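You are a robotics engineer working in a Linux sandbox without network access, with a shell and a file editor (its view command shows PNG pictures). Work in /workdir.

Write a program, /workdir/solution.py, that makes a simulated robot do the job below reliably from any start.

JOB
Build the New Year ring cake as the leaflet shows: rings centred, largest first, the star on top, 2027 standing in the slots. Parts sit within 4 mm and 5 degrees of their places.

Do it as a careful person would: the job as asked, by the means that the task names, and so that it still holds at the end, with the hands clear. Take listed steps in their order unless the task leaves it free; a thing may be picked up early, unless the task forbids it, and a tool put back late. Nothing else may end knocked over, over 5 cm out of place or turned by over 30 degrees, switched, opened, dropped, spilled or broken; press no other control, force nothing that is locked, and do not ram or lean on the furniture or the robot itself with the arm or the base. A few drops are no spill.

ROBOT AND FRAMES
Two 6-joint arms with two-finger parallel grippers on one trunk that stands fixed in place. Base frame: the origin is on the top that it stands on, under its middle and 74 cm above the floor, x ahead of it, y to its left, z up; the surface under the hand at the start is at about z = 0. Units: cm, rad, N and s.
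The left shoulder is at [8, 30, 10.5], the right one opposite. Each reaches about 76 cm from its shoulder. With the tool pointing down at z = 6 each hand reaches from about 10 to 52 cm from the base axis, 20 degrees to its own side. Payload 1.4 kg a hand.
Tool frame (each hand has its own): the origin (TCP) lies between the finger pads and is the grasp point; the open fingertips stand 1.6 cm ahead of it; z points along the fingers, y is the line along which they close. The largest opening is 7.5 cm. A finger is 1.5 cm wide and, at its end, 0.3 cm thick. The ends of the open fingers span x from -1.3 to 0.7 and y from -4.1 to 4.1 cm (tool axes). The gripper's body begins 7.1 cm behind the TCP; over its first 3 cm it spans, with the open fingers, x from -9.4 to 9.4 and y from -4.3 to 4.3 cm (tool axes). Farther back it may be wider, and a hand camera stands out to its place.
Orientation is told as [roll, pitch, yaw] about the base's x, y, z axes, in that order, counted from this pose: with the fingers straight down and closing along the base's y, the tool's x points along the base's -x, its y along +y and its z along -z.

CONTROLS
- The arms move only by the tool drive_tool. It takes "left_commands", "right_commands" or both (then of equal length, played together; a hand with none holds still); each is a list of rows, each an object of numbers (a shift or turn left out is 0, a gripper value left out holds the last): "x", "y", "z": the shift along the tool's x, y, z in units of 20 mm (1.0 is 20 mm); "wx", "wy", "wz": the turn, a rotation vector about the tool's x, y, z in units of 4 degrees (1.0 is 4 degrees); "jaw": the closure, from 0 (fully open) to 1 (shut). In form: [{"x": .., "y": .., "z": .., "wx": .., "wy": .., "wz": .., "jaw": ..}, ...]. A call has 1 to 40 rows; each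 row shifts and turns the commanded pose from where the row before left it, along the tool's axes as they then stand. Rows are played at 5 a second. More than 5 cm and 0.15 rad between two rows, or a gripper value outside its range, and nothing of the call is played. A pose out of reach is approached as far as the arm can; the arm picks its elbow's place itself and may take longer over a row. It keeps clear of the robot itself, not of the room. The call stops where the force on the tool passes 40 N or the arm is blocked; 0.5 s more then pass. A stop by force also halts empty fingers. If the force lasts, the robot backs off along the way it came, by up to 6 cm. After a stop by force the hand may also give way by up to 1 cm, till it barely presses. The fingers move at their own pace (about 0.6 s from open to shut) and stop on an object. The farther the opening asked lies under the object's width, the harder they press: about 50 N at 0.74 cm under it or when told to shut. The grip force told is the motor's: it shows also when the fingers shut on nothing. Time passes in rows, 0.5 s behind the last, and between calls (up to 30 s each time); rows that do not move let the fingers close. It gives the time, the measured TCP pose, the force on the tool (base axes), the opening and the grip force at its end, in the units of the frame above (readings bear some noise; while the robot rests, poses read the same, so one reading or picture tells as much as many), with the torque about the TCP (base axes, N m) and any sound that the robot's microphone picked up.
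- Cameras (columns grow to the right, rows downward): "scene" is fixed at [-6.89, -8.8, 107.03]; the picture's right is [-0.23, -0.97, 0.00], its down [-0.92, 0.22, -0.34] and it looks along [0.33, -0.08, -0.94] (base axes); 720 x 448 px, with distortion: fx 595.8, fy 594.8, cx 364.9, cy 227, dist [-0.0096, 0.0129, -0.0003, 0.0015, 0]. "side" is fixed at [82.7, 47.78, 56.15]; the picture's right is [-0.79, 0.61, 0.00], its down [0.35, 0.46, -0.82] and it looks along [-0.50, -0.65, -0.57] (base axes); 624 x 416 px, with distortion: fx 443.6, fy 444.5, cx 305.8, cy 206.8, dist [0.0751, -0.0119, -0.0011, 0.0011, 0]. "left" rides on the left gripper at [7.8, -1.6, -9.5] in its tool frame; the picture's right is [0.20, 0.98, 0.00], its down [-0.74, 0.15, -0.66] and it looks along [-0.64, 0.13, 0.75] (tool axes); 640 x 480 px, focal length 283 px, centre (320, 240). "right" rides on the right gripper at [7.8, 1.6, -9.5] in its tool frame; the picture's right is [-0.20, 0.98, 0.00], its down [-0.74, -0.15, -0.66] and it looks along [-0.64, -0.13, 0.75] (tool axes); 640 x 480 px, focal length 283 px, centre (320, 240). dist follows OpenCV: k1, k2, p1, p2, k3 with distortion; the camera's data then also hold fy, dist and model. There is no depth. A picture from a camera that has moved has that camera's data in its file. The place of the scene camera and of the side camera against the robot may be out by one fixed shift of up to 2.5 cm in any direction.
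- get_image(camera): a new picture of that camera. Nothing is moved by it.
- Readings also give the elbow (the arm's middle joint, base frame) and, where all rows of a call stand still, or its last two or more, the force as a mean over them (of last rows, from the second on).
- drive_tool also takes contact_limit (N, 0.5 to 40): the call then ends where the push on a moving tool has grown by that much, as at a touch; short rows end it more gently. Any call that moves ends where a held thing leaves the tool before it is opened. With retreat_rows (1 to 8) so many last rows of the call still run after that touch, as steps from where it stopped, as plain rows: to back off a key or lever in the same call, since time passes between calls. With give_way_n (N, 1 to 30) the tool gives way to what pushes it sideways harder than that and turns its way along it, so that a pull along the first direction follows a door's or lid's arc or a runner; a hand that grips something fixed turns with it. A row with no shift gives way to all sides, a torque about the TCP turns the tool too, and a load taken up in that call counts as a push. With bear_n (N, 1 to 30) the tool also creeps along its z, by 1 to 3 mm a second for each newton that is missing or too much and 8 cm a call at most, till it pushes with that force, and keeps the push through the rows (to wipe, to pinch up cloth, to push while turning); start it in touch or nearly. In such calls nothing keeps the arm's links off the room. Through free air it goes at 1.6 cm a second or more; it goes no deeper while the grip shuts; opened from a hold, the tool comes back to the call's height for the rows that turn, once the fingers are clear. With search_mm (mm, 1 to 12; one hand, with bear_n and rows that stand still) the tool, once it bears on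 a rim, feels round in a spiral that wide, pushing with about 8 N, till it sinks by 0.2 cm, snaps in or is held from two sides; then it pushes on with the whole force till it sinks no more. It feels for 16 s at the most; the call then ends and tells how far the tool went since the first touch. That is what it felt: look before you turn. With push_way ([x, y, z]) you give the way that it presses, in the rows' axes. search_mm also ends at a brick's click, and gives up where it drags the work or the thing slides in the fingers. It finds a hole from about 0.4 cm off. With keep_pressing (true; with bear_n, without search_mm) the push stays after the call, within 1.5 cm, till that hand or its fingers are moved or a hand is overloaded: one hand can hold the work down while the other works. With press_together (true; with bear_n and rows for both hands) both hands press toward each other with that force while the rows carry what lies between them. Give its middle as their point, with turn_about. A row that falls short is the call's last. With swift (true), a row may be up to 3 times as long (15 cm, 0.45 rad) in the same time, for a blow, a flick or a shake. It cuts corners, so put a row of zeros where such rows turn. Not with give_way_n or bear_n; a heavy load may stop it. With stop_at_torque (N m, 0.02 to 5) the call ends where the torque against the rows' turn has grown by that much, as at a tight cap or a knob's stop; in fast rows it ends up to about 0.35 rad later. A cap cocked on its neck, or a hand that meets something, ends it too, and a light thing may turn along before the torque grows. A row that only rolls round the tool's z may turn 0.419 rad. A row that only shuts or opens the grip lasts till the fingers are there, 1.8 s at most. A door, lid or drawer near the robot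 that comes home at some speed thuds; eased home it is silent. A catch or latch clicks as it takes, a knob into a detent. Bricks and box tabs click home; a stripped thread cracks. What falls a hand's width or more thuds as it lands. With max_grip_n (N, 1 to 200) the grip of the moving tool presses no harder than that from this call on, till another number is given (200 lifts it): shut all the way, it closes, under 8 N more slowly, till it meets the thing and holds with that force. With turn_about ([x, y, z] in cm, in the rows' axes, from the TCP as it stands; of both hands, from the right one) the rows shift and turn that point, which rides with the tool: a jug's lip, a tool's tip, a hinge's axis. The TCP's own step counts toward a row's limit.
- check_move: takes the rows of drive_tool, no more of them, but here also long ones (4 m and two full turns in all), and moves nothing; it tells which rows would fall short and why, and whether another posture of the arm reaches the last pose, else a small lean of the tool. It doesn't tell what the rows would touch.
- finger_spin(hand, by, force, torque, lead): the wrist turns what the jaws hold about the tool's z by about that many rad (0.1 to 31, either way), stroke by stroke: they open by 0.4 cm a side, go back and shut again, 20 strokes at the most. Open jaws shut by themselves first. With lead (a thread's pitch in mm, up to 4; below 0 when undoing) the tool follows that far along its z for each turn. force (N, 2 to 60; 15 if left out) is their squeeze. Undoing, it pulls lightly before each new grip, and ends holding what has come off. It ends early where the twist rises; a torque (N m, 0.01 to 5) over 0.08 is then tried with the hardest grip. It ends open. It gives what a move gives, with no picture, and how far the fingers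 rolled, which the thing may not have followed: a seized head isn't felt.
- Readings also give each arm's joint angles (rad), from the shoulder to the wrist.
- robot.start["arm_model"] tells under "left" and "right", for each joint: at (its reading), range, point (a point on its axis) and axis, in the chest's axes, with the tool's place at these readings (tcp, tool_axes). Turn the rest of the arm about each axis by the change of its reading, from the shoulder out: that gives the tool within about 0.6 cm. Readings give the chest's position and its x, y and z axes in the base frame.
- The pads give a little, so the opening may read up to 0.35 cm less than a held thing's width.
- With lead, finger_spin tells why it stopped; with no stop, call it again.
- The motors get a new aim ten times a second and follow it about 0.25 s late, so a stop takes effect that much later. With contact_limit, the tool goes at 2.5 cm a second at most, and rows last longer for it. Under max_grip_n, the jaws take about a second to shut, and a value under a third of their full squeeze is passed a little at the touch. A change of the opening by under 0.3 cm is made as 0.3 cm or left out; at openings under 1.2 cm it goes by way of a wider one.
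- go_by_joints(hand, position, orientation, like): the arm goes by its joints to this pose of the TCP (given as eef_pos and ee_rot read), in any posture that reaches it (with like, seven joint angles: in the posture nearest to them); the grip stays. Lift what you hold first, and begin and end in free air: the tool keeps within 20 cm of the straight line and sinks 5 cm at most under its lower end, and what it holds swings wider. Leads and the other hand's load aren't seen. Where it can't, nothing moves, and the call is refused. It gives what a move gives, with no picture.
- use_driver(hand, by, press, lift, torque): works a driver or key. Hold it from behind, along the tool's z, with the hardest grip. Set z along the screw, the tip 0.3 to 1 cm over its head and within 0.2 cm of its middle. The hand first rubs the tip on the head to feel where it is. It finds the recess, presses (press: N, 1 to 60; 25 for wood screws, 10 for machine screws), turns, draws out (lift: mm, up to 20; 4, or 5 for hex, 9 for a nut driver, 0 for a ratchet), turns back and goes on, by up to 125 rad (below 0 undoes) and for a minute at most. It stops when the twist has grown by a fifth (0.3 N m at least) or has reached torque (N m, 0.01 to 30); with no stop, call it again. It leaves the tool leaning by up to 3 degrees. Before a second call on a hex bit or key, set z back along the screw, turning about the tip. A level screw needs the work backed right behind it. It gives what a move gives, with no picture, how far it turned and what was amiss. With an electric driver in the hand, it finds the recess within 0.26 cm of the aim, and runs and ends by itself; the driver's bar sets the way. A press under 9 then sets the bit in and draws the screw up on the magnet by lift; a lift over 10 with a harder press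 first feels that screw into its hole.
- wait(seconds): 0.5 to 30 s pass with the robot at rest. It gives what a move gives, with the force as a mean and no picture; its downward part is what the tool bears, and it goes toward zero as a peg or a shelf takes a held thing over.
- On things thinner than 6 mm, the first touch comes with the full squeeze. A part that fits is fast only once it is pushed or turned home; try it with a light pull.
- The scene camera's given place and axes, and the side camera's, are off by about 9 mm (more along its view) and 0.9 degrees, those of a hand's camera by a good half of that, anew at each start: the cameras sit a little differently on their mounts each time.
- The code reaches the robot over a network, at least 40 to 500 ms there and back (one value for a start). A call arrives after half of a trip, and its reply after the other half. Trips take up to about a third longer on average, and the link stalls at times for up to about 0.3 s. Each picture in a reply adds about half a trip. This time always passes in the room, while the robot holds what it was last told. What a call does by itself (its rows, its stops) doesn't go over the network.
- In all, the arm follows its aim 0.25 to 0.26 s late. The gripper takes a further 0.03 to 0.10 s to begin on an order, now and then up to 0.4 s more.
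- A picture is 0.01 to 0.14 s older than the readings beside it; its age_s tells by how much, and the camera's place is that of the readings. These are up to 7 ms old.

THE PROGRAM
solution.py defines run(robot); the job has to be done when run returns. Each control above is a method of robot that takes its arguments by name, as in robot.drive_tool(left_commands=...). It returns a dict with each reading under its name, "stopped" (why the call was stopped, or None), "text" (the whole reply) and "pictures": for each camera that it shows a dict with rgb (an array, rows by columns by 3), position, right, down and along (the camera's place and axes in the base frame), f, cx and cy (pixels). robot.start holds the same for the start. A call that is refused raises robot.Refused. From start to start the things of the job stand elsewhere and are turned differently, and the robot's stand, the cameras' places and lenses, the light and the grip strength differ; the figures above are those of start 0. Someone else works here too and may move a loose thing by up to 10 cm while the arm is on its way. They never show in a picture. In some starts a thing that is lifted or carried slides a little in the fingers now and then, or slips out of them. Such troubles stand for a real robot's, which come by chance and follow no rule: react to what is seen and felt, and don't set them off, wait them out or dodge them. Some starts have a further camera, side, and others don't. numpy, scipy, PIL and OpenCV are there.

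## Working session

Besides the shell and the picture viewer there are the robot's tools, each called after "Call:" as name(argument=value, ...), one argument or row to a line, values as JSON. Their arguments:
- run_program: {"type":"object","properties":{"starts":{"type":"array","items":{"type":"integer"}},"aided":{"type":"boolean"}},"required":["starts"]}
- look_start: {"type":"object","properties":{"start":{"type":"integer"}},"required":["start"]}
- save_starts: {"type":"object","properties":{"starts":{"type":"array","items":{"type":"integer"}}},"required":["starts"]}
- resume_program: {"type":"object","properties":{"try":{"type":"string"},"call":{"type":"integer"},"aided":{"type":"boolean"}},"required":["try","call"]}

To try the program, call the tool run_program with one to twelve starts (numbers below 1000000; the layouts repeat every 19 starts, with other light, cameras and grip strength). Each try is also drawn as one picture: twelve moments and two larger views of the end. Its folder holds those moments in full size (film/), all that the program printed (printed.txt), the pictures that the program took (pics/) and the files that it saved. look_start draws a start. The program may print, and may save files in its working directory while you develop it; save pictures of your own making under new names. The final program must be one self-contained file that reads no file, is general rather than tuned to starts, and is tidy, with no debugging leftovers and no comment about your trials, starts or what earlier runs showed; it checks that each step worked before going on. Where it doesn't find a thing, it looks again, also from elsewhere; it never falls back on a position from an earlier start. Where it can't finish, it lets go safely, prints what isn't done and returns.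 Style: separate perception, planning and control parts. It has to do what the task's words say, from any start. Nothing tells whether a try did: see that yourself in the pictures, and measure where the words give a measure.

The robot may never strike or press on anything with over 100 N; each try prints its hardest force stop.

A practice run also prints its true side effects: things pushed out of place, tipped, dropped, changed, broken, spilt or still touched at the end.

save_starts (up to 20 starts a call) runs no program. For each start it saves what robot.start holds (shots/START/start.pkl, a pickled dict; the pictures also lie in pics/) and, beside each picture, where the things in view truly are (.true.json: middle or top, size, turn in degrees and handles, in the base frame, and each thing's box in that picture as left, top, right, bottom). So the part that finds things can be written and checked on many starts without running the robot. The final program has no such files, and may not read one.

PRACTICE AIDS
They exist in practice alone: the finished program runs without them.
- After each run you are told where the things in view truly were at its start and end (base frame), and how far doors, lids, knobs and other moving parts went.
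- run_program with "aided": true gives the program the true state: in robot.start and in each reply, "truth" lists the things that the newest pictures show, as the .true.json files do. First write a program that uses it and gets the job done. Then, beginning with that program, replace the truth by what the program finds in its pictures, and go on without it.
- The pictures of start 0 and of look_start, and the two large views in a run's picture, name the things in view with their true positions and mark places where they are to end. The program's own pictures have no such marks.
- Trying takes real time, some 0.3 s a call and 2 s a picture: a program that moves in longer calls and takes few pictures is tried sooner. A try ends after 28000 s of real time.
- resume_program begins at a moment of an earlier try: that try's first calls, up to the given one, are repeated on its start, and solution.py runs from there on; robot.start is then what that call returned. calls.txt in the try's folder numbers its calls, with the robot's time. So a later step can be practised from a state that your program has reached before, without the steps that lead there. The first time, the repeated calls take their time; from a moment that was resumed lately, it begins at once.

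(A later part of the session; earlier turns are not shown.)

```bash
cd /workdir; cat src/60_plan.py
```

```text
# ======================================================================================
# Planning
# ======================================================================================

CLUTTER_TOP = 2.0
RIM_TOP = 1.5
RIM_BELT = (1.4, 4.6)
UNSEEN_PARTS_TOP = 7.5
NEIGHBOURS_TOP = 14.0
POLE = (0.0, 0.0, 5.0, 200.0)
PARKED_ARM_RADIUS = 7.0
HOME_GROUND = np.array([(-15, 65, 0), (-15, -65, 0), (30, 45, 0), (30, -45, 0)])
REGRASP_COST = 8.0
NUDGE = 1.0
PUSHABLE = 0.72
PUSH_HEIGHT = 0.42
STANDOFF = 0.5
NO_GRIP = Grip(np.eye(4), width=0.0, opening=0.0, below=0.0, pitches=())


def region_around(point_lists):
    return ConvexHull(np.vstack(point_lists)[:, :2]).equations


def outside(region, points):
    return (points[..., :2] @ region[:, :2].T + region[:, 2]).max(-1)


def hand_spheres(side, opening):
    """Spheres (x, y, z, radius) in the tool frame that enclose the hand but for its tips."""
    half = opening / 2
    finger = [(0.0, half + 0.3, -1.0, 0.7), (-2.3, half, -1.2, 0.5), (-4.7, half, -3.8, 0.5),
              (0.0, half + 1.0, -3.5, 0.9), (0.0, half + 1.8, -5.8, 1.0),
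              (-6.4, half + 0.3, -4.9, 0.6), (-8.0, half + 1.0, -6.2, 1.2)]
    fingers = [(x, sign * y, z, radius) for x, y, z, radius in finger for sign in (-1, 1)]
    body = [(x, y, -7.2, 1.7) for x in (-7.8, -4.4, -1.0) for y in (-3.3, 0.0, 3.3)]
    camera = [(*apply(nominal_mount(side), (x, 0, -1.1)), 1.8) for x in (-1.1, 1.1)]
    wrist = [(3.5, 0, -10.5, 1.7), (-4.4, 0, -12.0, 4.0), (-4.4, 0, -17.0, 4.5)]
    return np.array(fingers + body + camera + wrist)


@dataclass
class Surroundings:
    """What the hand keeps clear of: upright columns (x, y, radius, top), the low clutter
    outside the patch where the job's things stand, and the tall clutter outside the reserve.
    The fingertips, which reach in between the parts, keep clear of their spheres, and of
    the belt round each tray's rings in which its rim runs."""

    columns: np.ndarray
    spheres: np.ndarray
    floor: float
    patch: np.ndarray
    reserve: np.ndarray
    trays: list

    def clearance(self, centres, radii):
        x, y, radius, top = self.columns.T
        aside = np.hypot(centres[..., :1] - x, centres[..., 1:2] - y) - radius
        above = centres[..., 2:] - top
        apart = np.where(np.minimum(aside, above) > 0, np.hypot(aside, above),
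                         np.maximum(aside, above))
        floor = self.floor + np.minimum(1.2 * radii, CLUTTER_TOP)
        return (np.minimum(apart.min(-1), centres[..., 2] - floor) - radii).min(-1)

    def sunk(self, spheres):
        """How far these spheres have to rise till they are over all that is beside them."""
        x, y, radius, top = self.columns.T
        beside = np.hypot(spheres[:, :1] - x, spheres[:, 1:2] - y) < radius + spheres[:, 3:]
        return np.where(beside, top - spheres[:, 2:3] + spheres[:, 3:], 0).max()

    def fingertip_clearance(self, tools, opening):
        tips = apply(tools, [(0.0, sign * (opening / 2 + 0.15), 1.3) for sign in (-1, 1)])
        near = self.spheres[length(self.spheres[:, :3] - tips.reshape(-1, 3).mean(0)) < 14]
        apart = length(tips[..., None, :] - near[:, :3]) - near[:, 3] - 0.45
        clearance = apart.min(-1, initial=np.inf)
        for tray in self.trays:
            out = outside(tray, tips)
            rim = np.max([RIM_BELT[0] - out, out - RIM_BELT[1], tips[..., 2] - RIM_TOP], 0)
            clearance = np.minimum(clearance, rim)
        return clearance.min(-1)

    def overhang(self, centres, radii):
        """How far the hand stands out into space where unknown things may be."""
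        height = centres[..., 2]
        near, far = (outside(region, centres) + radii - 0.2 * height
                     for region in (self.patch, self.reserve))
        return np.maximum(np.minimum(near, NEIGHBOURS_TOP + radii - height), far).max(-1)


class Table:
    """What is known of the board, the parts and the ground that they stand on."""

    def __init__(self, feet):
        self.feet = feet
        self.board = None
        self.rings = [Ring(level) for level in range(RING_COUNT)]
        self.star = Star()
        self.figures = [Figure(digit, slot) for slot, digit in enumerate(YEAR)]
        self.parts = [*self.rings, self.star, *self.figures]
        self.ground = [apply(foot, 8 * circle(8)) for foot in feet]
        self.trays = []
        self.in_doubt = False

    def known(self):
        return [part for part in self.parts if not part.lost]

    def others(self, part):
        return [other for other in self.known() if other is not part]

    def map_ground(self):
        """Takes the ground under the board and under the parts found so far as known."""
        self.ground.append(apply(self.board, np.stack(grid((-14, 14), (-13, 13), (0,)), -1)))
        self.ground += [origin(part.pose) + (part.radius + 2) * circle(12)
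                        for part in self.known()]

    def batches(self):
        """The rings to either side of the board, where each lot lies on its own tray."""
        batches = ([ring for ring in self.rings if not self.over_board(ring.pose)
                    and side * apply(inverse(self.board), origin(ring.pose))[1] > 0]
                   for side in (-1, 1))
        return [rings for rings in batches if rings]

    def map_trays(self):
        self.trays = [region_around([origin(ring.pose) + ring.radius * circle(12)
                                     for ring in rings]) for rings in self.batches()]

    def stack(self):
        """The rings on the board, from the lowest up."""
        return sorted((part for part in self.on_board() if isinstance(part, Ring)),
                      key=lambda ring: ring.pose[2, 3])

    def toppings(self):
        """The other parts on the board, with their poses."""
        return [(part, part.pose) for part in self.on_board() if not isinstance(part, Ring)]

    def stack_height(self, pose):
        """The exact height of a ring at this pose if it lies level in the stack, or None."""
        level = round((pose[2, 3] - DISC_TOP) / RING_HEIGHT)
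        aside = length((origin(pose) - origin(self.rings[0].goal(self.board)))[:2])
        stacked = level >= 0 and aside < 2.5 and tilt_of(pose) < 0.06
        return DISC_TOP + level * RING_HEIGHT if stacked else None

    def over_board(self, pose):
        return (np.abs(apply(inverse(self.board), origin(pose))[:2]) < BOARD_HALF).all()

    def on_board(self):
        return [part for part in self.known() if self.over_board(part.pose)]

    def left_on_board(self):
        """The parts on the board, and the lost ones that were last seen resting there."""
        return [part for part in self.parts if part.pose is not None and self.over_board(part.pose)
                and not (part.lost and part.pose[2, 3] < BOARD_TOP)]

    def above(self, part):
        """The parts that are stacked higher than this one."""
        ways = {other: apply(other.pose, other.centre) - apply(part.pose, part.centre)
                for other in self.others(part)}
        return [other for other, way in ways.items() if way[2] > 0.6 and length(way[:2]) < 2.5]

    def room(self, without=None, moved=None):
        poses = {part: part.pose for part in self.parts
                 if part.pose is not None and part is not without} | (moved or {})
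        columns = [column for part, pose in poses.items() for column in part.columns(pose)]
        columns += [POLE] + [(*origin(foot)[:2], 3.5, 9.0) for foot in self.feet]
        spheres = np.vstack([np.zeros((0, 4))] + [part.body(pose) for part, pose in poses.items()])
        unseen = any(part.pose is None for part in self.parts)
        return Surroundings(np.array(columns), spheres, unseen * (UNSEEN_PARTS_TOP - CLUTTER_TOP),
                            region_around(self.ground), region_around(self.ground + [HOME_GROUND]),
                            self.trays)

    def covering(self, part, pose, above):
        """The other parts that lie on this one, or would if it had this pose."""
        def covers(other):
            apart = other.body(other.pose)[:, None] - part.body(pose) * (1, 1, 1, -1)
            near = length(apart[..., :2]) < apart[..., 3] - 0.3
            return near.any() and apart[..., 2][near].mean() > above

        return list(filter(covers, self.others(part)))

    def pushable(self, part):
        """Whether the part is a ring that only needs a push. One that lies farther off the
        ring below has sunk into that and would jam."""
        aside, up, tilt = part.offset(self.board)
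        if not isinstance(part, Ring) or up > 0.4 or tilt > 0.06 or part.nudges > 4:
            return False
        below = [length((origin(ring.pose) - origin(part.pose))[:2])
                 for ring in self.rings[:part.level][-1:]]
        return aside < NUDGE and max(below, default=0.0) < PUSHABLE

    def next_to_move(self, part):
        """The part itself, or what has to be cleared away before it can go to its place."""
        blocking = (self.covering(part, part.pose, 0.6)
                    + self.covering(part, part.goal(self.board), -0.6))
        for _ in self.parts:
            if blocking:
                part = max(blocking, key=lambda other: other.body(other.pose)[:, 2].mean())
                blocking = self.covering(part, part.pose, 0.6)
        return part

    def search_spots(self, middle, radius):
        """Where a part may rest near this place: on the ground or on top of the rings."""
        spots = spots_about(np.r_[middle[:2], 0.6], radius, 0.45)
        for top in self.stack()[-1:]:
            if length((origin(top.pose) - middle)[:2]) < radius + 4:
                layers = [spots_about(origin(top.pose) + up * UP, top.radius, 0.35)
                          for up in (-2.2, -0.8, 0.6, RING_HEIGHT)]
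                spots = np.vstack([spots, *layers])
        return spots

    def stops(self, part, stance=np.eye(4)):
        """Poses in which the part can be put down for a while: on the trays, or at the
        place from which it was taken."""
        spots = origin(self.board) + np.stack(grid(span(40, 3), span(54, 3), (TRAY_TOP,)), -1)
        on_tray = np.any([outside(tray, spots) < -part.radius for tray in self.trays], 0)
        x, y, radius, _ = self.room(part).columns.T
        apart = (np.hypot(spots[:, :1] - x, spots[:, 1:2] - y) - radius).min(1)
        spots = spots[on_tray & (apart > part.radius + 1.5)]
        spots = spots[::1 + len(spots) // 20]
        stops = (shift(*spots.T)[:, None] @ headings(12, stance)).reshape(-1, 4, 4)
        if part.home is not None and tilt_of(stance) < 0.2:
            if all(part.gap(part.home, other) > 0.2 for other in self.others(part)):
                stops = np.concatenate([stops, part.home @ part.sides])
        return stops


def room_for(arm, joints, room, opening, load=None):
    """The clearance of the arm in these postures, and its overhang."""
    frames = [arm.calibration.base() @ frame for frame in link_frames(np.nan_to_num(joints))]
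    spheres = hand_spheres(arm.side, opening)
    if load is not None:
        spheres = np.vstack([spheres, load])
    forearm = np.stack([origin(frames[3]), (origin(frames[2]) + origin(frames[3])) / 2], -2)
    centres = np.concatenate([apply(frames[6], spheres[:, :3]), forearm], -2)
    radii = np.r_[spheres[:, 3], 5.0, 4.0]
    beside = length(centres[..., :2] - origin(arm.foot)[:2] * (1, -1)) - PARKED_ARM_RADIUS - radii
    return (np.minimum(room.clearance(centres, radii), beside.min(-1)),
            room.overhang(centres, radii))


def own_clearance(arm, joints):
    return self_clearance(arm.calibration.readings(np.nan_to_num(joints))) - 0.4


def posture_cost(arm, tools, room, opening):
    """How awkward it is for the arm to hold these tool poses; infinite where it cannot."""
    joints = arm.solve(tools)
    margin = arm.margin(joints)
    cost = np.full(margin.shape, np.inf)
    usable = margin > 0.02
    joints, margin = joints[usable], margin[usable]
    clearance, overhang = room_for(arm, joints, room, opening)
    own = own_clearance(arm, joints)
    spare_reach = (UPPER_ARM + FOREARM) * (1 - np.cos((joints[:, 2] - FOREARM_CRANK) / 2))
    cost[usable] = (4 * np.maximum(0.25 - margin, 0) + 0.15 * joints[:, 5] ** 2
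                    + np.maximum(2.5 - spare_reach, 0) ** 2
                    + 0.5 * (joints[:, 4] - np.pi / 2) ** 2
                    + np.maximum(2.0 - clearance, 0) ** 2 / 2 + 10 * np.maximum(0.5 - clearance, 0)
                    + np.maximum(1.0 - own, 0)
                    + np.maximum(overhang - 1.0, 0) / 2
                    + np.where((clearance < -0.3) | (own < 0) | (overhang > 7.0), np.inf, 0))
    return cost


def lifted(tools, height):
    return shift(z=height) @ tools


def standing_back(arm, tool, room, opening):
    """A pose behind a lifted tool pose, for a wider view, as far as the arm has room."""
    back, up = grid(np.arange(0.0, 5.1, 1.0), (0.0, 1.0, 2.0))
    tools = shift(z=up) @ tool @ shift(z=-back)
    return tools[(posture_cost(arm, tools, room, opening) - 0.5 * back + 0.1 * up).argmin()]


def handling_cost(arm, part, poses, grip, room, grasps=None):
    """For each way to hold the part and each pose of it, the cost to take it or set it down."""
    grasps = (grip.poses if grasps is None else grasps)[:, None]
    tools = poses @ grasps
    stages = [(tools, grip.opening), (tools, grip.width), (lifted(tools, part.lift), grip.opening)]
    if part.swing:
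        stages += [(lifted(part.swung(poses, share) @ grasps, height), grip.width)
                   for share, height in ((0.5, 0.0), (1.0, part.lift))]
    cost = np.max([posture_cost(arm, stage, room, opening) for stage, opening in stages], 0)
    lean = tilt_of(tools @ FINGERS_DOWN)
    return cost + 4 * lean ** 2 + 30 * np.maximum(lean - part.safe_lean, 0)


@dataclass
class Transfer:
    """How an arm moves a part: as if turned by stance, with the tool at grasp, to the goal."""

    arm: "Arm"
    grip: Grip
    grasp: np.ndarray
    stance: np.ndarray
    goal: np.ndarray
    cost: float


def taking_cost(arm, part, starts, grip, room):
    """As handling_cost, with the room for the fingertips and the picks that failed before."""
    picks = starts @ grip.poses[:, None]
    cost = (handling_cost(arm, part, starts, grip, room)
            + 20 * np.maximum(0.3 - room.fingertip_clearance(picks, grip.opening), 0))
    for failed in part.failed_picks:
        cost += 2.5 * np.exp(-(extent(to_step(inverse(failed) @ picks)) / 6) ** 2)
    return cost


def plan_transfer(arms, part, goals, room, extra=0.0):
    """The cheapest way to bring the part to one of the goals, each with its extra cost."""
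    def wrist_rolls(poses):
        return np.nan_to_num(arm.solve(poses @ grip.poses[:, None]))[..., 5]

    plans = []
    nearby = (length(origin(goals) - origin(part.pose)) < NUDGE) * isinstance(part, Ring)
    for arm, grip in itertools.product(arms, part.usable_grips()):
        put = handling_cost(arm, part, goals, grip, room) + extra + grip.cost + arm.handicap
        for tip in grip.play:
            if any(plan.cost < put.min() + 4 * abs(tip) for plan in plans):
                continue
            stances, wide = part.sides @ turn("y", tip), grip.widened(tip)
            starts = part.pose @ stances
            take = (taking_cost(arm, part, starts, wide, room) + 4 * abs(tip)
                    + 8 * np.maximum(tilt_of(starts) - tilt_of(part.pose), 0))
            turning = ((0.05 + 50 * nearby) * wrap(yaw_of(starts)[:, None] - yaw_of(goals)) ** 2
                       + part.swing * (wrist_rolls(starts)[..., None]
                                       - wrist_rolls(goals)[:, None]) ** 2)
            cost = take[..., None] + put[:, None] + turning
            grasp, start, goal = np.unravel_index(cost.argmin(), cost.shape)
            plans.append(Transfer(arm, wide, grip.poses[grasp], stances[start], goals[goal],
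                                  cost.min()))
    return min(plans, key=lambda plan: plan.cost)


def plan_move(arms, table, part, aside=False):
    """The next transfer: to the goal, or to a stop from which other grasps lead there.

    A part that has fallen over may first have to be laid where there is room to stand it up.
    """
    room, goal = table.room(part), part.goal(table.board)
    goals = goal @ part.symmetries
    barred = np.inf if aside else 0.0
    direct = plan_transfer(arms, part, goals, room, barred)
    if direct.cost < REGRASP_COST:
        return direct
    stages = [(table.stops(part), part.grips)]
    if part.lying and isinstance(part, Star) and not aside:
        stages.append((goal @ headings(24, np.eye(4)), part.grips))
    if part.lying:
        stages.append((table.stops(part, part.laid_down()), part.usable_grips()))
    count, extra = len(goals), np.zeros(len(goals))
    for stops, grips in [stage for stage in stages if len(stage[0])]:
        onward = np.min([(handling_cost(arm, part, stops, grip, room) + grip.cost + arm.handicap
                          + (handling_cost(arm, part, goals, grip, room) + extra).min(1)[:, None])
                         .min(0) for arm, grip in itertools.product(arms, grips)], 0)
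        goals = np.concatenate([goals, stops])
        extra = np.r_[extra, np.minimum(onward, 60.0) + REGRASP_COST]
    extra[:count] = barred
    return plan_transfer(arms, part, goals, room, extra)


def plan_push(arms, table, ring):
    """The cheapest way to set the shut fingertips beside a stacked ring, on the side to which
    it lies off. They touch it low on its wall, and the fingers keep clear of what is above."""
    goal, room = ring.goal(table.board), table.room(ring)
    outward = unit((origin(ring.pose) - origin(goal)) * (1, 1, 0))
    yaw, pitch, roll = grid(span(3.0, 0.25), np.arange(-0.6, 0.35, 0.15), span(0.45, 0.15))
    tools = turn("z", yaw) @ turn("y", pitch) @ turn("x", roll) @ FINGERS_DOWN
    edges = apply(tools, shut_fingers())
    heights = edges[..., 2] - edges[..., 2].min(1, keepdims=True) + PUSH_HEIGHT
    touching = np.arange(len(tools)), np.where(heights < 0.8, edges @ outward, np.inf).argmin(1)
    tools[:, :3, 3] = (origin(ring.pose) + (ring.radius + STANDOFF) * outward
                       + heights[touching][:, None] * UP - edges[touching])
    gaps = (edges - edges[touching][:, None]) @ outward + RING_STEP / RING_HEIGHT * (heights - 0.8)
    beside = (heights > 1.3) & (heights < (len(table.above(ring)) + 1.3) * RING_HEIGHT)
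    extra = (20 * np.maximum(0.25 - np.where(beside, gaps, np.inf).min(1), 0)
             + 20 * np.maximum(-room.fingertip_clearance(tools, 0.0), 0)
             + 4 * tilt_of(tools @ FINGERS_DOWN) ** 2 + 3 * (tools[:, :3, 0] @ outward) ** 2)
    plans = []
    for arm in arms:
        cost = extra + arm.handicap + np.max(
            [posture_cost(arm, lifted(tools, up), room, 0.0) for up in (0.0, ring.lift)], 0)
        grasp = inverse(ring.pose) @ tools[cost.argmin()]
        plans.append(Transfer(arm, NO_GRIP, grasp, np.eye(4), goal, cost.min()))
    return min(plans, key=lambda plan: plan.cost)


def plan_figures(arms, table):
    """The figures, each with a slot for its digit, in the order that is easiest to place."""
    def goal(figure, slot):
        return shift(*apply(table.board, (0, SLOT_SIDEWAYS[slot] - SLOT_SIDEWAYS[figure.slot], 0))
                     - origin(table.board)) @ figure.goal(table.board)

    @cache
    def cost(figure, slot, done):
        room = table.room(figure, {other: goal(other, place) for other, place in done})
        return min(plan_transfer(arms, figure, goal(figure, slot)[None], room).cost, 25.0)

    sharings = [list(zip(table.figures, slots)) for slots in itertools.permutations(range(4))
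                if all(YEAR[slot] == figure.digit for figure, slot in zip(table.figures, slots))]
    orders = [order for pairs in sharings for order in itertools.permutations(pairs)]
    return min(orders, key=lambda order: sum(cost(*pair, frozenset(order[:index]))
                                             for index, pair in enumerate(order)))


def plan_view(arm, target, eyes, room, front=None):
    """The cost and the posture for a clear, slanting view of the target, unlike those from
    the given eyes; from the direction front, if that is given."""
    tools = aiming(arm, target, *grid((19.0, 23.0, 28.0, 34.0), span(3.0, 0.25),
                                      np.arange(-0.6, 0.65, 0.15), span(0.6, 0.3)))
    rays = origin(tools @ arm.calibration.mount()) - target
    sight = room.clearance(target + rays[:, None] * np.linspace(0.35, 0.9, 6)[:, None], 0.0)
    ways = unit(rays)
    askew = np.arccos(ways[:, 2]) - 0.55 if front is None else length(ways - unit(front))
    cost = (posture_cost(arm, tools, room, FULL_OPENING) + 3 * arm.handicap + 15 * askew ** 2
            + 0.15 * length(rays) + 2 * np.maximum(2.0 - sight, 0)
            + sum(8 * np.exp(-(length(ways - unit(eye - target)) / 0.5) ** 2) for eye in eyes))
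    joints = arm.solve(tools)
    usable = np.isfinite(cost)
    cost[usable] += 3 * np.maximum(4.0 - room_for(arm, joints[usable], room, FULL_OPENING)[0], 0)
    return cost.min(), joints[cost.argmin()]


def peaks(spots, scores, count):
    """The best few spots that lie well apart."""
    for _ in range(count):
        best = spots[scores.argmax()]
        scores = np.where(length(spots - best) < 8.0, -np.inf, scores)
        yield best


def raised(arm, joints, height):
    """A posture with the tool at this height, leaning out and drawn in only as needed."""
    tool = forward(joints)
    if tool[2, 3] >= height:
        return joints
    lean, inward = grid(np.arange(0, 0.9, 0.1), np.arange(-6.0, 22.0, 2.0))
    plane = upright(tool[0, 3], tool[1, 3], tool[2, 3], joints[0])
    postures = backward(plane @ shift(-inward, 0, height - tool[2, 3]) @ turn("y", -lean)
                        @ inverse(plane) @ tool)
    cost = np.where(arm.margin(postures) > 0.07, 20 * lean + np.abs(inward), np.inf)
    return postures[cost.argmin()] if np.isfinite(cost.min()) else joints


def plan_route(arm, goal, room, opening, load=None):
    """The corners of a short joint-space route that keeps well clear of everything.

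    Routes over the top are tried first; the best is varied at random while it is too close.
    """
    def rate(vias):
        corners = np.insert(vias, (0, 2), (start, goal), axis=1)
        joints = np.linspace(corners[:, :-1], corners[:, 1:], 16, axis=2).reshape(len(vias), -1, 6)
        steps = length(np.diff(origin(forward(joints)), axis=1, prepend=0.0))
        way = np.cumsum(steps, 1) - steps[:, :1]
        clearance, overhang = room_for(arm, joints, room, opening, load)
        wanted = np.minimum(clearance[:, :1] + 0.3 * way,
                            clearance[:, -1:] + 0.3 * (way[:, -1:] - way))
        lack = (np.minimum(wanted, 3.5) - clearance).max(1)
        allowed = max(overhang[0, 0], overhang[0, -1], 1.0)
        return lack, (way[:, -1] + 5 * length(np.diff(corners, axis=1)).sum(1) + 60 * lack
                      + 100 * np.maximum(-own_clearance(arm, joints).min(1), 0)
                      + 3000 * np.maximum(min(0.06, *arm.margin([start, goal]))
                                          - arm.margin(vias).min(1), 0)
                      + 10 * np.maximum(overhang.max(1) - allowed, 0))

    start, random = arm.joints, np.random.default_rng(0)
    vias = [np.linspace(start, goal, 4)[1:3]]
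    for height in range(8, 37, 4):
        first, second = raised(arm, start, height), raised(arm, goal, height)
        vias += [(first, (first + goal) / 2), ((start + second) / 2, second), (first, second)]
    vias = np.array(vias)
    for spread in (0.4, 0.3, 0.2, 0.2, 0.1, 0.0):
        lack, cost = rate(vias)
        best = vias[np.argsort(cost)[:4]]
        if lack[cost.argmin()] < 0.8:
            break
        varied = np.repeat(best, 25, 0) + random.normal(0, spread, (100, 2, 6))
        vias = np.concatenate([best, varied])
    if lack[cost.argmin()] > 2.5:
        raise Trouble(f"there is no way through for the {arm.side} arm")
    return [*best[0], goal]


def aiming(arm, target, distance, yaw, pitch, roll=0.0, pixel=(0.0, -100.0)):
    """Tool poses whose camera has the target at this distance and offset from its centre."""
    tools = turn("z", yaw) @ turn("y", pitch) @ turn("x", roll) @ FINGERS_DOWN
    mount = arm.calibration.mount()
    ray = mount[:3, :3] @ unit(np.array([*pixel, 283.0]))
    offset = origin(mount) + np.multiply.outer(distance, ray)
    tools[..., :3, 3] = target - (tools[..., :3, :3] @ offset[..., None])[..., 0]
    return tools


def plan_calibration(arm, board, room, count):
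    """Postures, as unlike as may be, that all have the board in view from a safe height."""
    tools = aiming(arm, origin(board), *grid((23.0, 28.0, 34.0, 40.0), span(2.4, 0.4),
                                             (-0.7, -0.45, -0.2, 0.05), (-0.3, 0.0, 0.3)))
    joints = arm.solve(tools)
    joints = joints[(joint_margin(joints) > 0.1) & (np.abs(joints[:, 5]) < 1.7)]
    clearance, overhang = room_for(arm, joints, room, FULL_OPENING)
    joints = joints[(clearance > 4.0) & (overhang < 0.0) & (own_clearance(arm, joints) > 2.0)]
    if len(joints) < count:
        return list(joints)
    scaled = joints * (1.0, 1.5, 1.5, 1.5, 1.5, 0.7)
    chosen = [length(scaled - np.median(scaled, 0)).argmin()]
    while len(chosen) < count:
        chosen.append(length(scaled[:, None] - scaled[chosen]).min(1).argmax())
    return sorted(joints[chosen], key=lambda posture: posture[5])
```

```bash
cd /workdir; cat dev/tr.sh dev/sum.sh dev/resume.sh dev/build.sh; cat src/30_parts.py; ls dev; ls tries 2>/dev/null | tail -15
```

```text
#!/bin/bash
# tr.sh RUN FROM TO [pattern to leave out]
awk -v a=${2:-0} -v b=${3:-9999} '$1>=a && $1<=b' /workdir/runs/$1*/trace.txt | grep -vE "${4:-rest 0.6|-- state}" | tr -s ' ' | cut -c1-165
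#!/bin/bash
# sum.sh run-prefix : condensed traces
for d in /workdir/runs/$1*; do echo "== $(basename $d)"; grep -E '!!|MOVED|inspected|Error' $d/trace.txt | cut -c1-170
python3 - $d <<'PY'
import sys,re,numpy as np
L=open(sys.argv[1]+'/trace.txt').read().split('\n')
o=[]
for l in L:
    m=re.search(r'END .*OFF \[(.*)\] z(\S+) T(\d+) Y(\S+)',l)
    if m:
        d=np.hypot(*map(float,m[1].split()));y=(int(m[4])+90)%180-90
        o.append('%.0f'%(10*d)+('z'+m[2] if abs(float(m[2]))>.15 else '')+('T'+m[3] if int(m[3])>1 else '')+('Y%d'%y if 'ring' not in l and abs(y)>1 else ''))
print('END mm:',' '.join(o),'| moves',sum(' cost ' in l for l in L),'lowers',sum('lowered' in l for l in L),L[-2])
PY
done
#!/bin/bash
# resume.sh "RUN STATE [DROPDICT]" ...   (extra: env FULL=dropdict for unresumed runs)
cd /workdir; python3 - "$@" <<'PY'
import pickle,sys,base64,os
out=[]
for a in sys.argv[1:]:
    run,k,*drop=a.split(None,2)
    S=pickle.load(open(f'/workdir/runs/{run}/states.pkl','rb'));s=S[int(k)]
    for p,q in zip(s['parts'],S[1]['parts'] if len(S)>1 else s['parts']):
        if 'home' not in p and p['moves']: p['home']=q['pose']
    s['drop']=drop[0] if drop else None
    print(run,'call',s['call'],'time',s['time']);out.append(s)
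open('/workdir/dev/_res.py','w').write('import base64\nRESUMES = pickle.loads(base64.b64decode(%r))\nFULL = %r\n'%(base64.b64encode(pickle.dumps(out)),os.environ.get('FULL')))
PY
dev/build.sh dev/h.py dev/_res.py dev/drop.py
#!/bin/bash
# build.sh [extra.py]
cd /workdir; cat src/[0-9]*.py > dev/lib.py; cat dev/lib.py $@ > solution.py; python3 -m py_compile solution.py
# ======================================================================================
# Models: the cake
# ======================================================================================

BOARD_HALF = (12.5, 11.0)
BOARD_TOP = 1.0
DISC_RADIUS = 8.7
DISC_AHEAD = 2.5
DISC_TOP = 1.2
SLOT_AHEAD = -10.25
SLOT_SIDEWAYS = (7.52, 2.51, -2.51, -7.52)
SLOT_FLOOR = 1.2
RAIL_TOP = 1.9
TRAY_TOP = 0.4
RACK_FLOOR = 0.8
RACK_SEATS = shift(0, np.array([9.0, 3.0, -3.0, -9.0]))
RING_COUNT = 10
RING_WALL = 1.5
RING_HEIGHT = 1.4
RING_STEP = 0.6
LEVEL_LEVER = 3.8
PEG_LENGTH = 1.0
YEAR = "2027"


def headings(count, *poses):
    """The poses, each turned to so many directions."""
    turns = turn("z", np.linspace(-np.pi, np.pi, count, endpoint=False))
    return np.concatenate([turns @ pose for pose in poses])


def on_a_ring(pose):
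    return pose[2, 3] > DISC_TOP + RING_HEIGHT / 2 and tilt_of(pose) < 0.2


@dataclass
class Grip:
    """A way to hold a part. The fingers close level on the pinch, along its y.

    play lists the angles by which they may tip the part as they close.
    """

    pinch: np.ndarray
    width: float
    opening: float
    below: float
    pitches: np.ndarray
    cost: float = 0.0
    play: tuple = (0.0,)

    @property
    def flat(self):
        """Whether the pads lie on the two faces of a plate."""
        return self.width < 1.0

    def widened(self, tip):
        """The grip, open enough to pass over a part that it will tip by this angle."""
        return replace(self, opening=self.opening + 2 * abs(np.sin(tip)) * self.pinch[2, 3])

    @cached_property
    def poses(self):
        """Tool poses in the part's frame whose fingers end so far below the pinch."""
        corners = np.array([FINGER[name] for name in ("knee", "nail", "tip", "heel", "back")])
        poses = []
        for leaning in turn("y", self.pitches) @ FINGERS_DOWN:
            x, _, z = apply(leaning, corners).T
            lowest = z.argmin()
            edges = [np.interp(z[lowest] + self.below, z[side], x[side])
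                     for side in (np.s_[lowest::-1], np.s_[lowest:])]
            poses.append(shift(-np.mean(edges), 0, -z[lowest] - self.below) @ leaning)
        return np.concatenate([self.pinch @ turn("z", yaw) @ poses for yaw in (0.0, np.pi)])


class Part:
    """A part of the cake. Its frame lies under its middle, with z up and x away from its face.

    level_stances lists the ways in which it may stand, stances those in which it may be found
    after a fall, symmetries the turns that leave it as it is, and sides those of them from
    which it may be taken.
    """

    symmetries = np.eye(4)[None]
    lift = 2.5
    squeeze = 12.0
    squash = 1.0
    swing = 0.0
    aim = 0.3
    shallowest = 0.3
    safe_lean = np.pi

    def __init__(self, name):
        self.name = name
        self.pose = None
        self.home = None
        self.sides = self.symmetries
        self.lost = True
        self.failed_picks = []
        self.moves = 0
        self.nudges = 0
        self.searches = 0

    @property
    def lying(self):
        return tilt_of(self.pose) > 0.6

    @property
    def roll(self):
        """Which side of the part is up as it lies, as a turn from its face."""
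        return np.arctan2(self.pose[2, 1], -self.pose[2, 0])

    def usable_grips(self):
        return [self.lying_grip()] if self.lying else self.grips

    def grip_from_above(self, point, across, width, below):
        """A grip at this point of the part as it lies, closing along the given line."""
        pinch = shift(*point)
        ahead = unit(np.cross(across, self.pose[2, :3]))
        pinch[:3, :3] = np.transpose([ahead, across, np.cross(ahead, across)])
        return Grip(pinch, width, width + 1.5, below, span(0.8, 0.05))

    def body(self, pose):
        """Spheres (x, y, z, radius) that enclose the part."""
        return np.c_[apply(pose, self.spheres[:, :3]), self.spheres[:, 3]]

    def distance(self, pose, other):
        """How unlike two poses of the part are: in cm, with a turn counted by its reach."""
        steps = to_step(inverse(pose @ self.symmetries) @ other)
        return (length(apply(pose, self.centre) - apply(other, self.centre))
                + self.radius * length(steps[:, 3:]).min())

    def gap(self, pose, other):
        """How far the part, at this pose, would be from the other, as seen from above."""
        apart = self.body(pose)[:, None] - other.body(other.pose) * (1, 1, 1, -1)
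        return (length(apart[..., :2]) - apart[..., 3]).min()

    def clashes(self, pose, other):
        """Whether the part, at this pose, would be in the same space as the other."""
        apart = length(self.body(pose)[:, None, :3] - other.body(other.pose)[:, :3])
        return (apart.min(1) < 1.0).mean() > 0.3

    def columns(self, pose):
        """Upright columns (x, y, radius, top) that enclose the part."""
        return [(x, y, radius, z + radius) for x, y, z, radius in self.body(pose)]

    def offset(self, board):
        """How far the part is from its place: sideways, upward and by its turn."""
        steps = to_step(inverse(self.goal(board) @ self.symmetries) @ self.pose)
        aside = length(apply(self.pose, self.centre) - apply(self.goal(board), self.centre)
                       - steps[0, 2] * UP)
        return aside, abs(steps[0, 2]), length(steps[:, 3:]).min()


class Ring(Part):
    """A soft ring. It bears so little squeeze that a large one, held by its wall, would sag
    out of the fingers; so that is swung up about its far side and carried hanging.

    The wall is made of straight lengths, and bears the squeeze best where two of them meet.
    Where it is tightly curved it is frail, and is not taken again without good need.
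    """

    symmetries = headings(24, np.eye(4))
    level_stances = np.eye(4)[None]
    centre = RING_HEIGHT / 2 * UP
    squash = 0.88
    aim = 0.27
    lying = False

    def __init__(self, level):
        self.level = level
        self.radius = 8.0 - RING_STEP * level
        super().__init__(f"the {2 * self.radius:.1f} cm ring")
        self.middle = self.radius - RING_WALL / 2
        self.waves = 26 - 2 * level
        by_wall = 2 * self.radius > FULL_OPENING - 1.0
        self.lever = self.middle if by_wall else 0.0
        self.sides = headings(16 if level < 6 else 12, np.eye(4)) if by_wall else self.symmetries
        self.swing = min(np.arccos(LEVEL_LEVER ** 2 / max(self.lever, LEVEL_LEVER) ** 2), 1.15)
        self.squeeze = 5.0 if self.swing else 3.5
        if self.swing:
            self.safe_lean, self.shallowest = 0.45, 0.17
        elif by_wall:
            self.squeeze, self.shallowest = 3.0, 0.42
        crest = circle(int(6 * self.middle)) * self.middle + self.centre
        self.spheres = np.c_[crest, np.full(len(crest), 0.8)]
        self.stances = np.concatenate([self.level_stances] + [
            headings(int(5 + 4.5 * rise), shift(z=rise) @ turn("x", np.arcsin(rise / self.radius)))
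            for rise in self.radius * np.sin([0.2, 0.4, 0.6, 0.8, 1.0])])
        width, opening = (RING_WALL, 2.92) if by_wall else (2 * self.radius, FULL_OPENING)
        self.grips, self.shallow_grips = (
            [Grip(shift(0, -self.lever, 0.6), width, opening, below, np.arange(-0.7, 0.25, 0.1))]
            for below in (0.55 if self.swing else 0.45, 0.25))

    def goal(self, board):
        return board @ shift(DISC_AHEAD, 0, DISC_TOP + self.level * RING_HEIGHT)

    def usable_grips(self):
        return self.shallow_grips if on_a_ring(self.pose) else self.grips

    def far_side(self, squash):
        return (self.middle + self.lever) * squash - self.lever

    def swung(self, poses, shares, squash=squash):
        """The poses, swung by these shares of the way to where the ring hangs."""
        pivot = shift(0, self.far_side(squash) + 0.4, 0.15)
        left = np.maximum(self.swing + np.arcsin(poses[..., 2, 1]), 0)
        return poses @ pivot @ turn("x", -left * shares) @ inverse(pivot)

    def columns(self, pose):
        x, y, z = origin(pose)
        return [(x, y, self.radius, z + RING_HEIGHT + self.radius * np.sin(tilt_of(pose)))]

    def offset(self, board):
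        return *super().offset(board)[:2], tilt_of(self.pose)


class Star(Part):
    symmetries = headings(2, np.eye(4))
    bed = shift(z=1.4) @ turn("y", 1.75) @ shift(z=-3.0)
    level_stances = headings(20, np.eye(4))
    stances = headings(20, np.eye(4), *bed @ turn("z", np.arange(4) * np.pi / 4))
    spheres = np.array([(0, 0, 0.9, 0.9), (0, 0, 1.7, 1.5), (0, 0, 4.6, 2.3)])
    centre = 3.4 * UP
    radius = 2.3
    seat_depth = PEG_LENGTH
    grips = [Grip(shift(z=5.3), 4.3, 6.4, 1.0, np.arange(-1.0, 0.65, 0.1)),
             Grip(upright(0, 0, 4.7, np.pi / 2), 0.7, 3.0, 1.1, np.arange(-0.8, 0.65, 0.1), 1.0)]

    def __init__(self):
        super().__init__("the star")

    def laid_down(self):
        """The star as it would lie on a level surface, with the same side up as now."""
        return self.bed @ turn("z", self.roll)

    def lying_grip(self):
        return self.grip_from_above(2.0 * UP, unit(np.cross(UP, self.pose[2, :3])), 3.4, 0.6)

    def goal(self, board):
        return board @ shift(DISC_AHEAD, 0, DISC_TOP + RING_COUNT * RING_HEIGHT - PEG_LENGTH)


class Figure(Part):
    spheres = np.array([(0, y, z, 0.7) for y in (-1.2, 0, 1.2) for z in (0.7, 3.0, 5.3)])
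    bed = shift(z=0.4) @ turn("y", np.pi / 2) @ shift(z=-2.9)
    level_stances = headings(24, np.eye(4))
    stances = headings(24, np.eye(4), *[
        shift(z=height) @ turn(axis, sign * tilt) @ shift(z=-2.9) for sign in (-1, 1)
        for axis, tilt, height in (("y", 0.45, 2.7), ("y", 0.9, 1.9), ("y", 1.25, 1.0),
                                   ("y", 1.57, 0.6), ("y", 1.9, 1.0), ("x", 1.65, 2.2))])
    centre = 2.9 * UP
    radius = 1.8
    lift = 1.7
    seat_depth = RAIL_TOP - SLOT_FLOOR
    # For each digit: the height of its widest place, the middle of that and the width.
    WIDEST = {"0": (3.8, 0.0, 3.3), "2": (4.35, 0.06, 3.15), "7": (5.4, 0.0, 3.38)}

    def __init__(self, digit, slot):
        super().__init__(f"a figure {digit}")
        self.digit = digit
        self.slot = slot
        height, middle, width = self.WIDEST[digit]
        pitches = np.arange(-0.8, 0.65, 0.1)
        self.grips = [Grip(upright(0, 0, 5.35, np.pi / 2), 0.8, 2.6, 0.95, pitches,
                           play=(0.0, 0.1, -0.1, 0.2, -0.2, 0.3, -0.3, 0.42, -0.42)),
                      Grip(shift(0, middle, height), width, width + 1.3, 0.9, pitches, 1.5)]

    def laid_down(self):
        quarters = round(self.roll / (np.pi / 2))
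        return shift(z=1.3 * (quarters % 2)) @ self.bed @ turn("z", quarters * np.pi / 2)

    def lying_grip(self):
        height, middle, width = self.WIDEST[self.digit]
        if abs(np.tan(self.roll)) < 1:
            return self.grip_from_above((0, middle, height), np.eye(3)[1], width, 0.5)
        return self.grip_from_above((0, np.sign(self.roll) * 1.2, height), np.eye(3)[0], 0.8, 0.9)

    def goal(self, board):
        return board @ shift(SLOT_AHEAD, SLOT_SIDEWAYS[self.slot], SLOT_FLOOR)
_res.py
a1.py
a10.py
a2.py
a3.py
a4.py
a5.py
a6.py
a7.py
a8.py
a9.py
arm0.py
b1.py
b10.py
b11.py
b12.py
b13.py
b14.py
b15.py
b16.py
b17.py
b18.py
b2.py
b3.py
b4.py
b5.py
b6.py
b7.py
b8.py
b9.py
build.sh
c1.py
c2.py
c3.py
c4.py
cal1.pkl
crop.py
drop.py
e1.py
e2.py
ed.py
exp1.py
exp2.py
exp3.py
exp4.py
exp5.py
exp6.py
exp7.py
exp8.py
f1.py
f2.py
f3.py
f4.py
f5.py
f6.py
f7.py
finger.pkl
g1.py
g2.py
g3.py
g4.py
g5.py
g6.py
h.py
h_truth.py
k1.py
k2.pkl
k2.py
k3.py
k4.py
k5.py
k6.py
k7.py
kin.py
lib.py
lib_043.py
lib_044.py
m1.py
m2.py
m3.py
m4.py
m5.py
m6.py
mont.py
n1.py
n2.py
n3.py
n4.py
n5.py
n6.py
o1.py
o2.py
o3.py
p1.pkl
p1.py
p2.py
p3.py
q1.py
q2.py
r1.pkl
r1.py
r2.py
r3.py
r4.py
r5.py
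r6.py
resume.sh
s1.py
s16.pkl
s2.py
s3.py
s4.py
s5.py
show.py
sol_031.py
st.py
sum.sh
t1.py
t10.py
t11.py
t12.py
t13.py
t14.py
t2.py
t3.py
t4.py
t5.py
t6.py
t7.py
t8.py
t9.py
t_common.py
tr.sh
trace.txt
v1.py
vis0.py
w1.py
w2.py
w3.py
w4.py
w5.py
w6.py
w7.py
x1.py
x2.py
```

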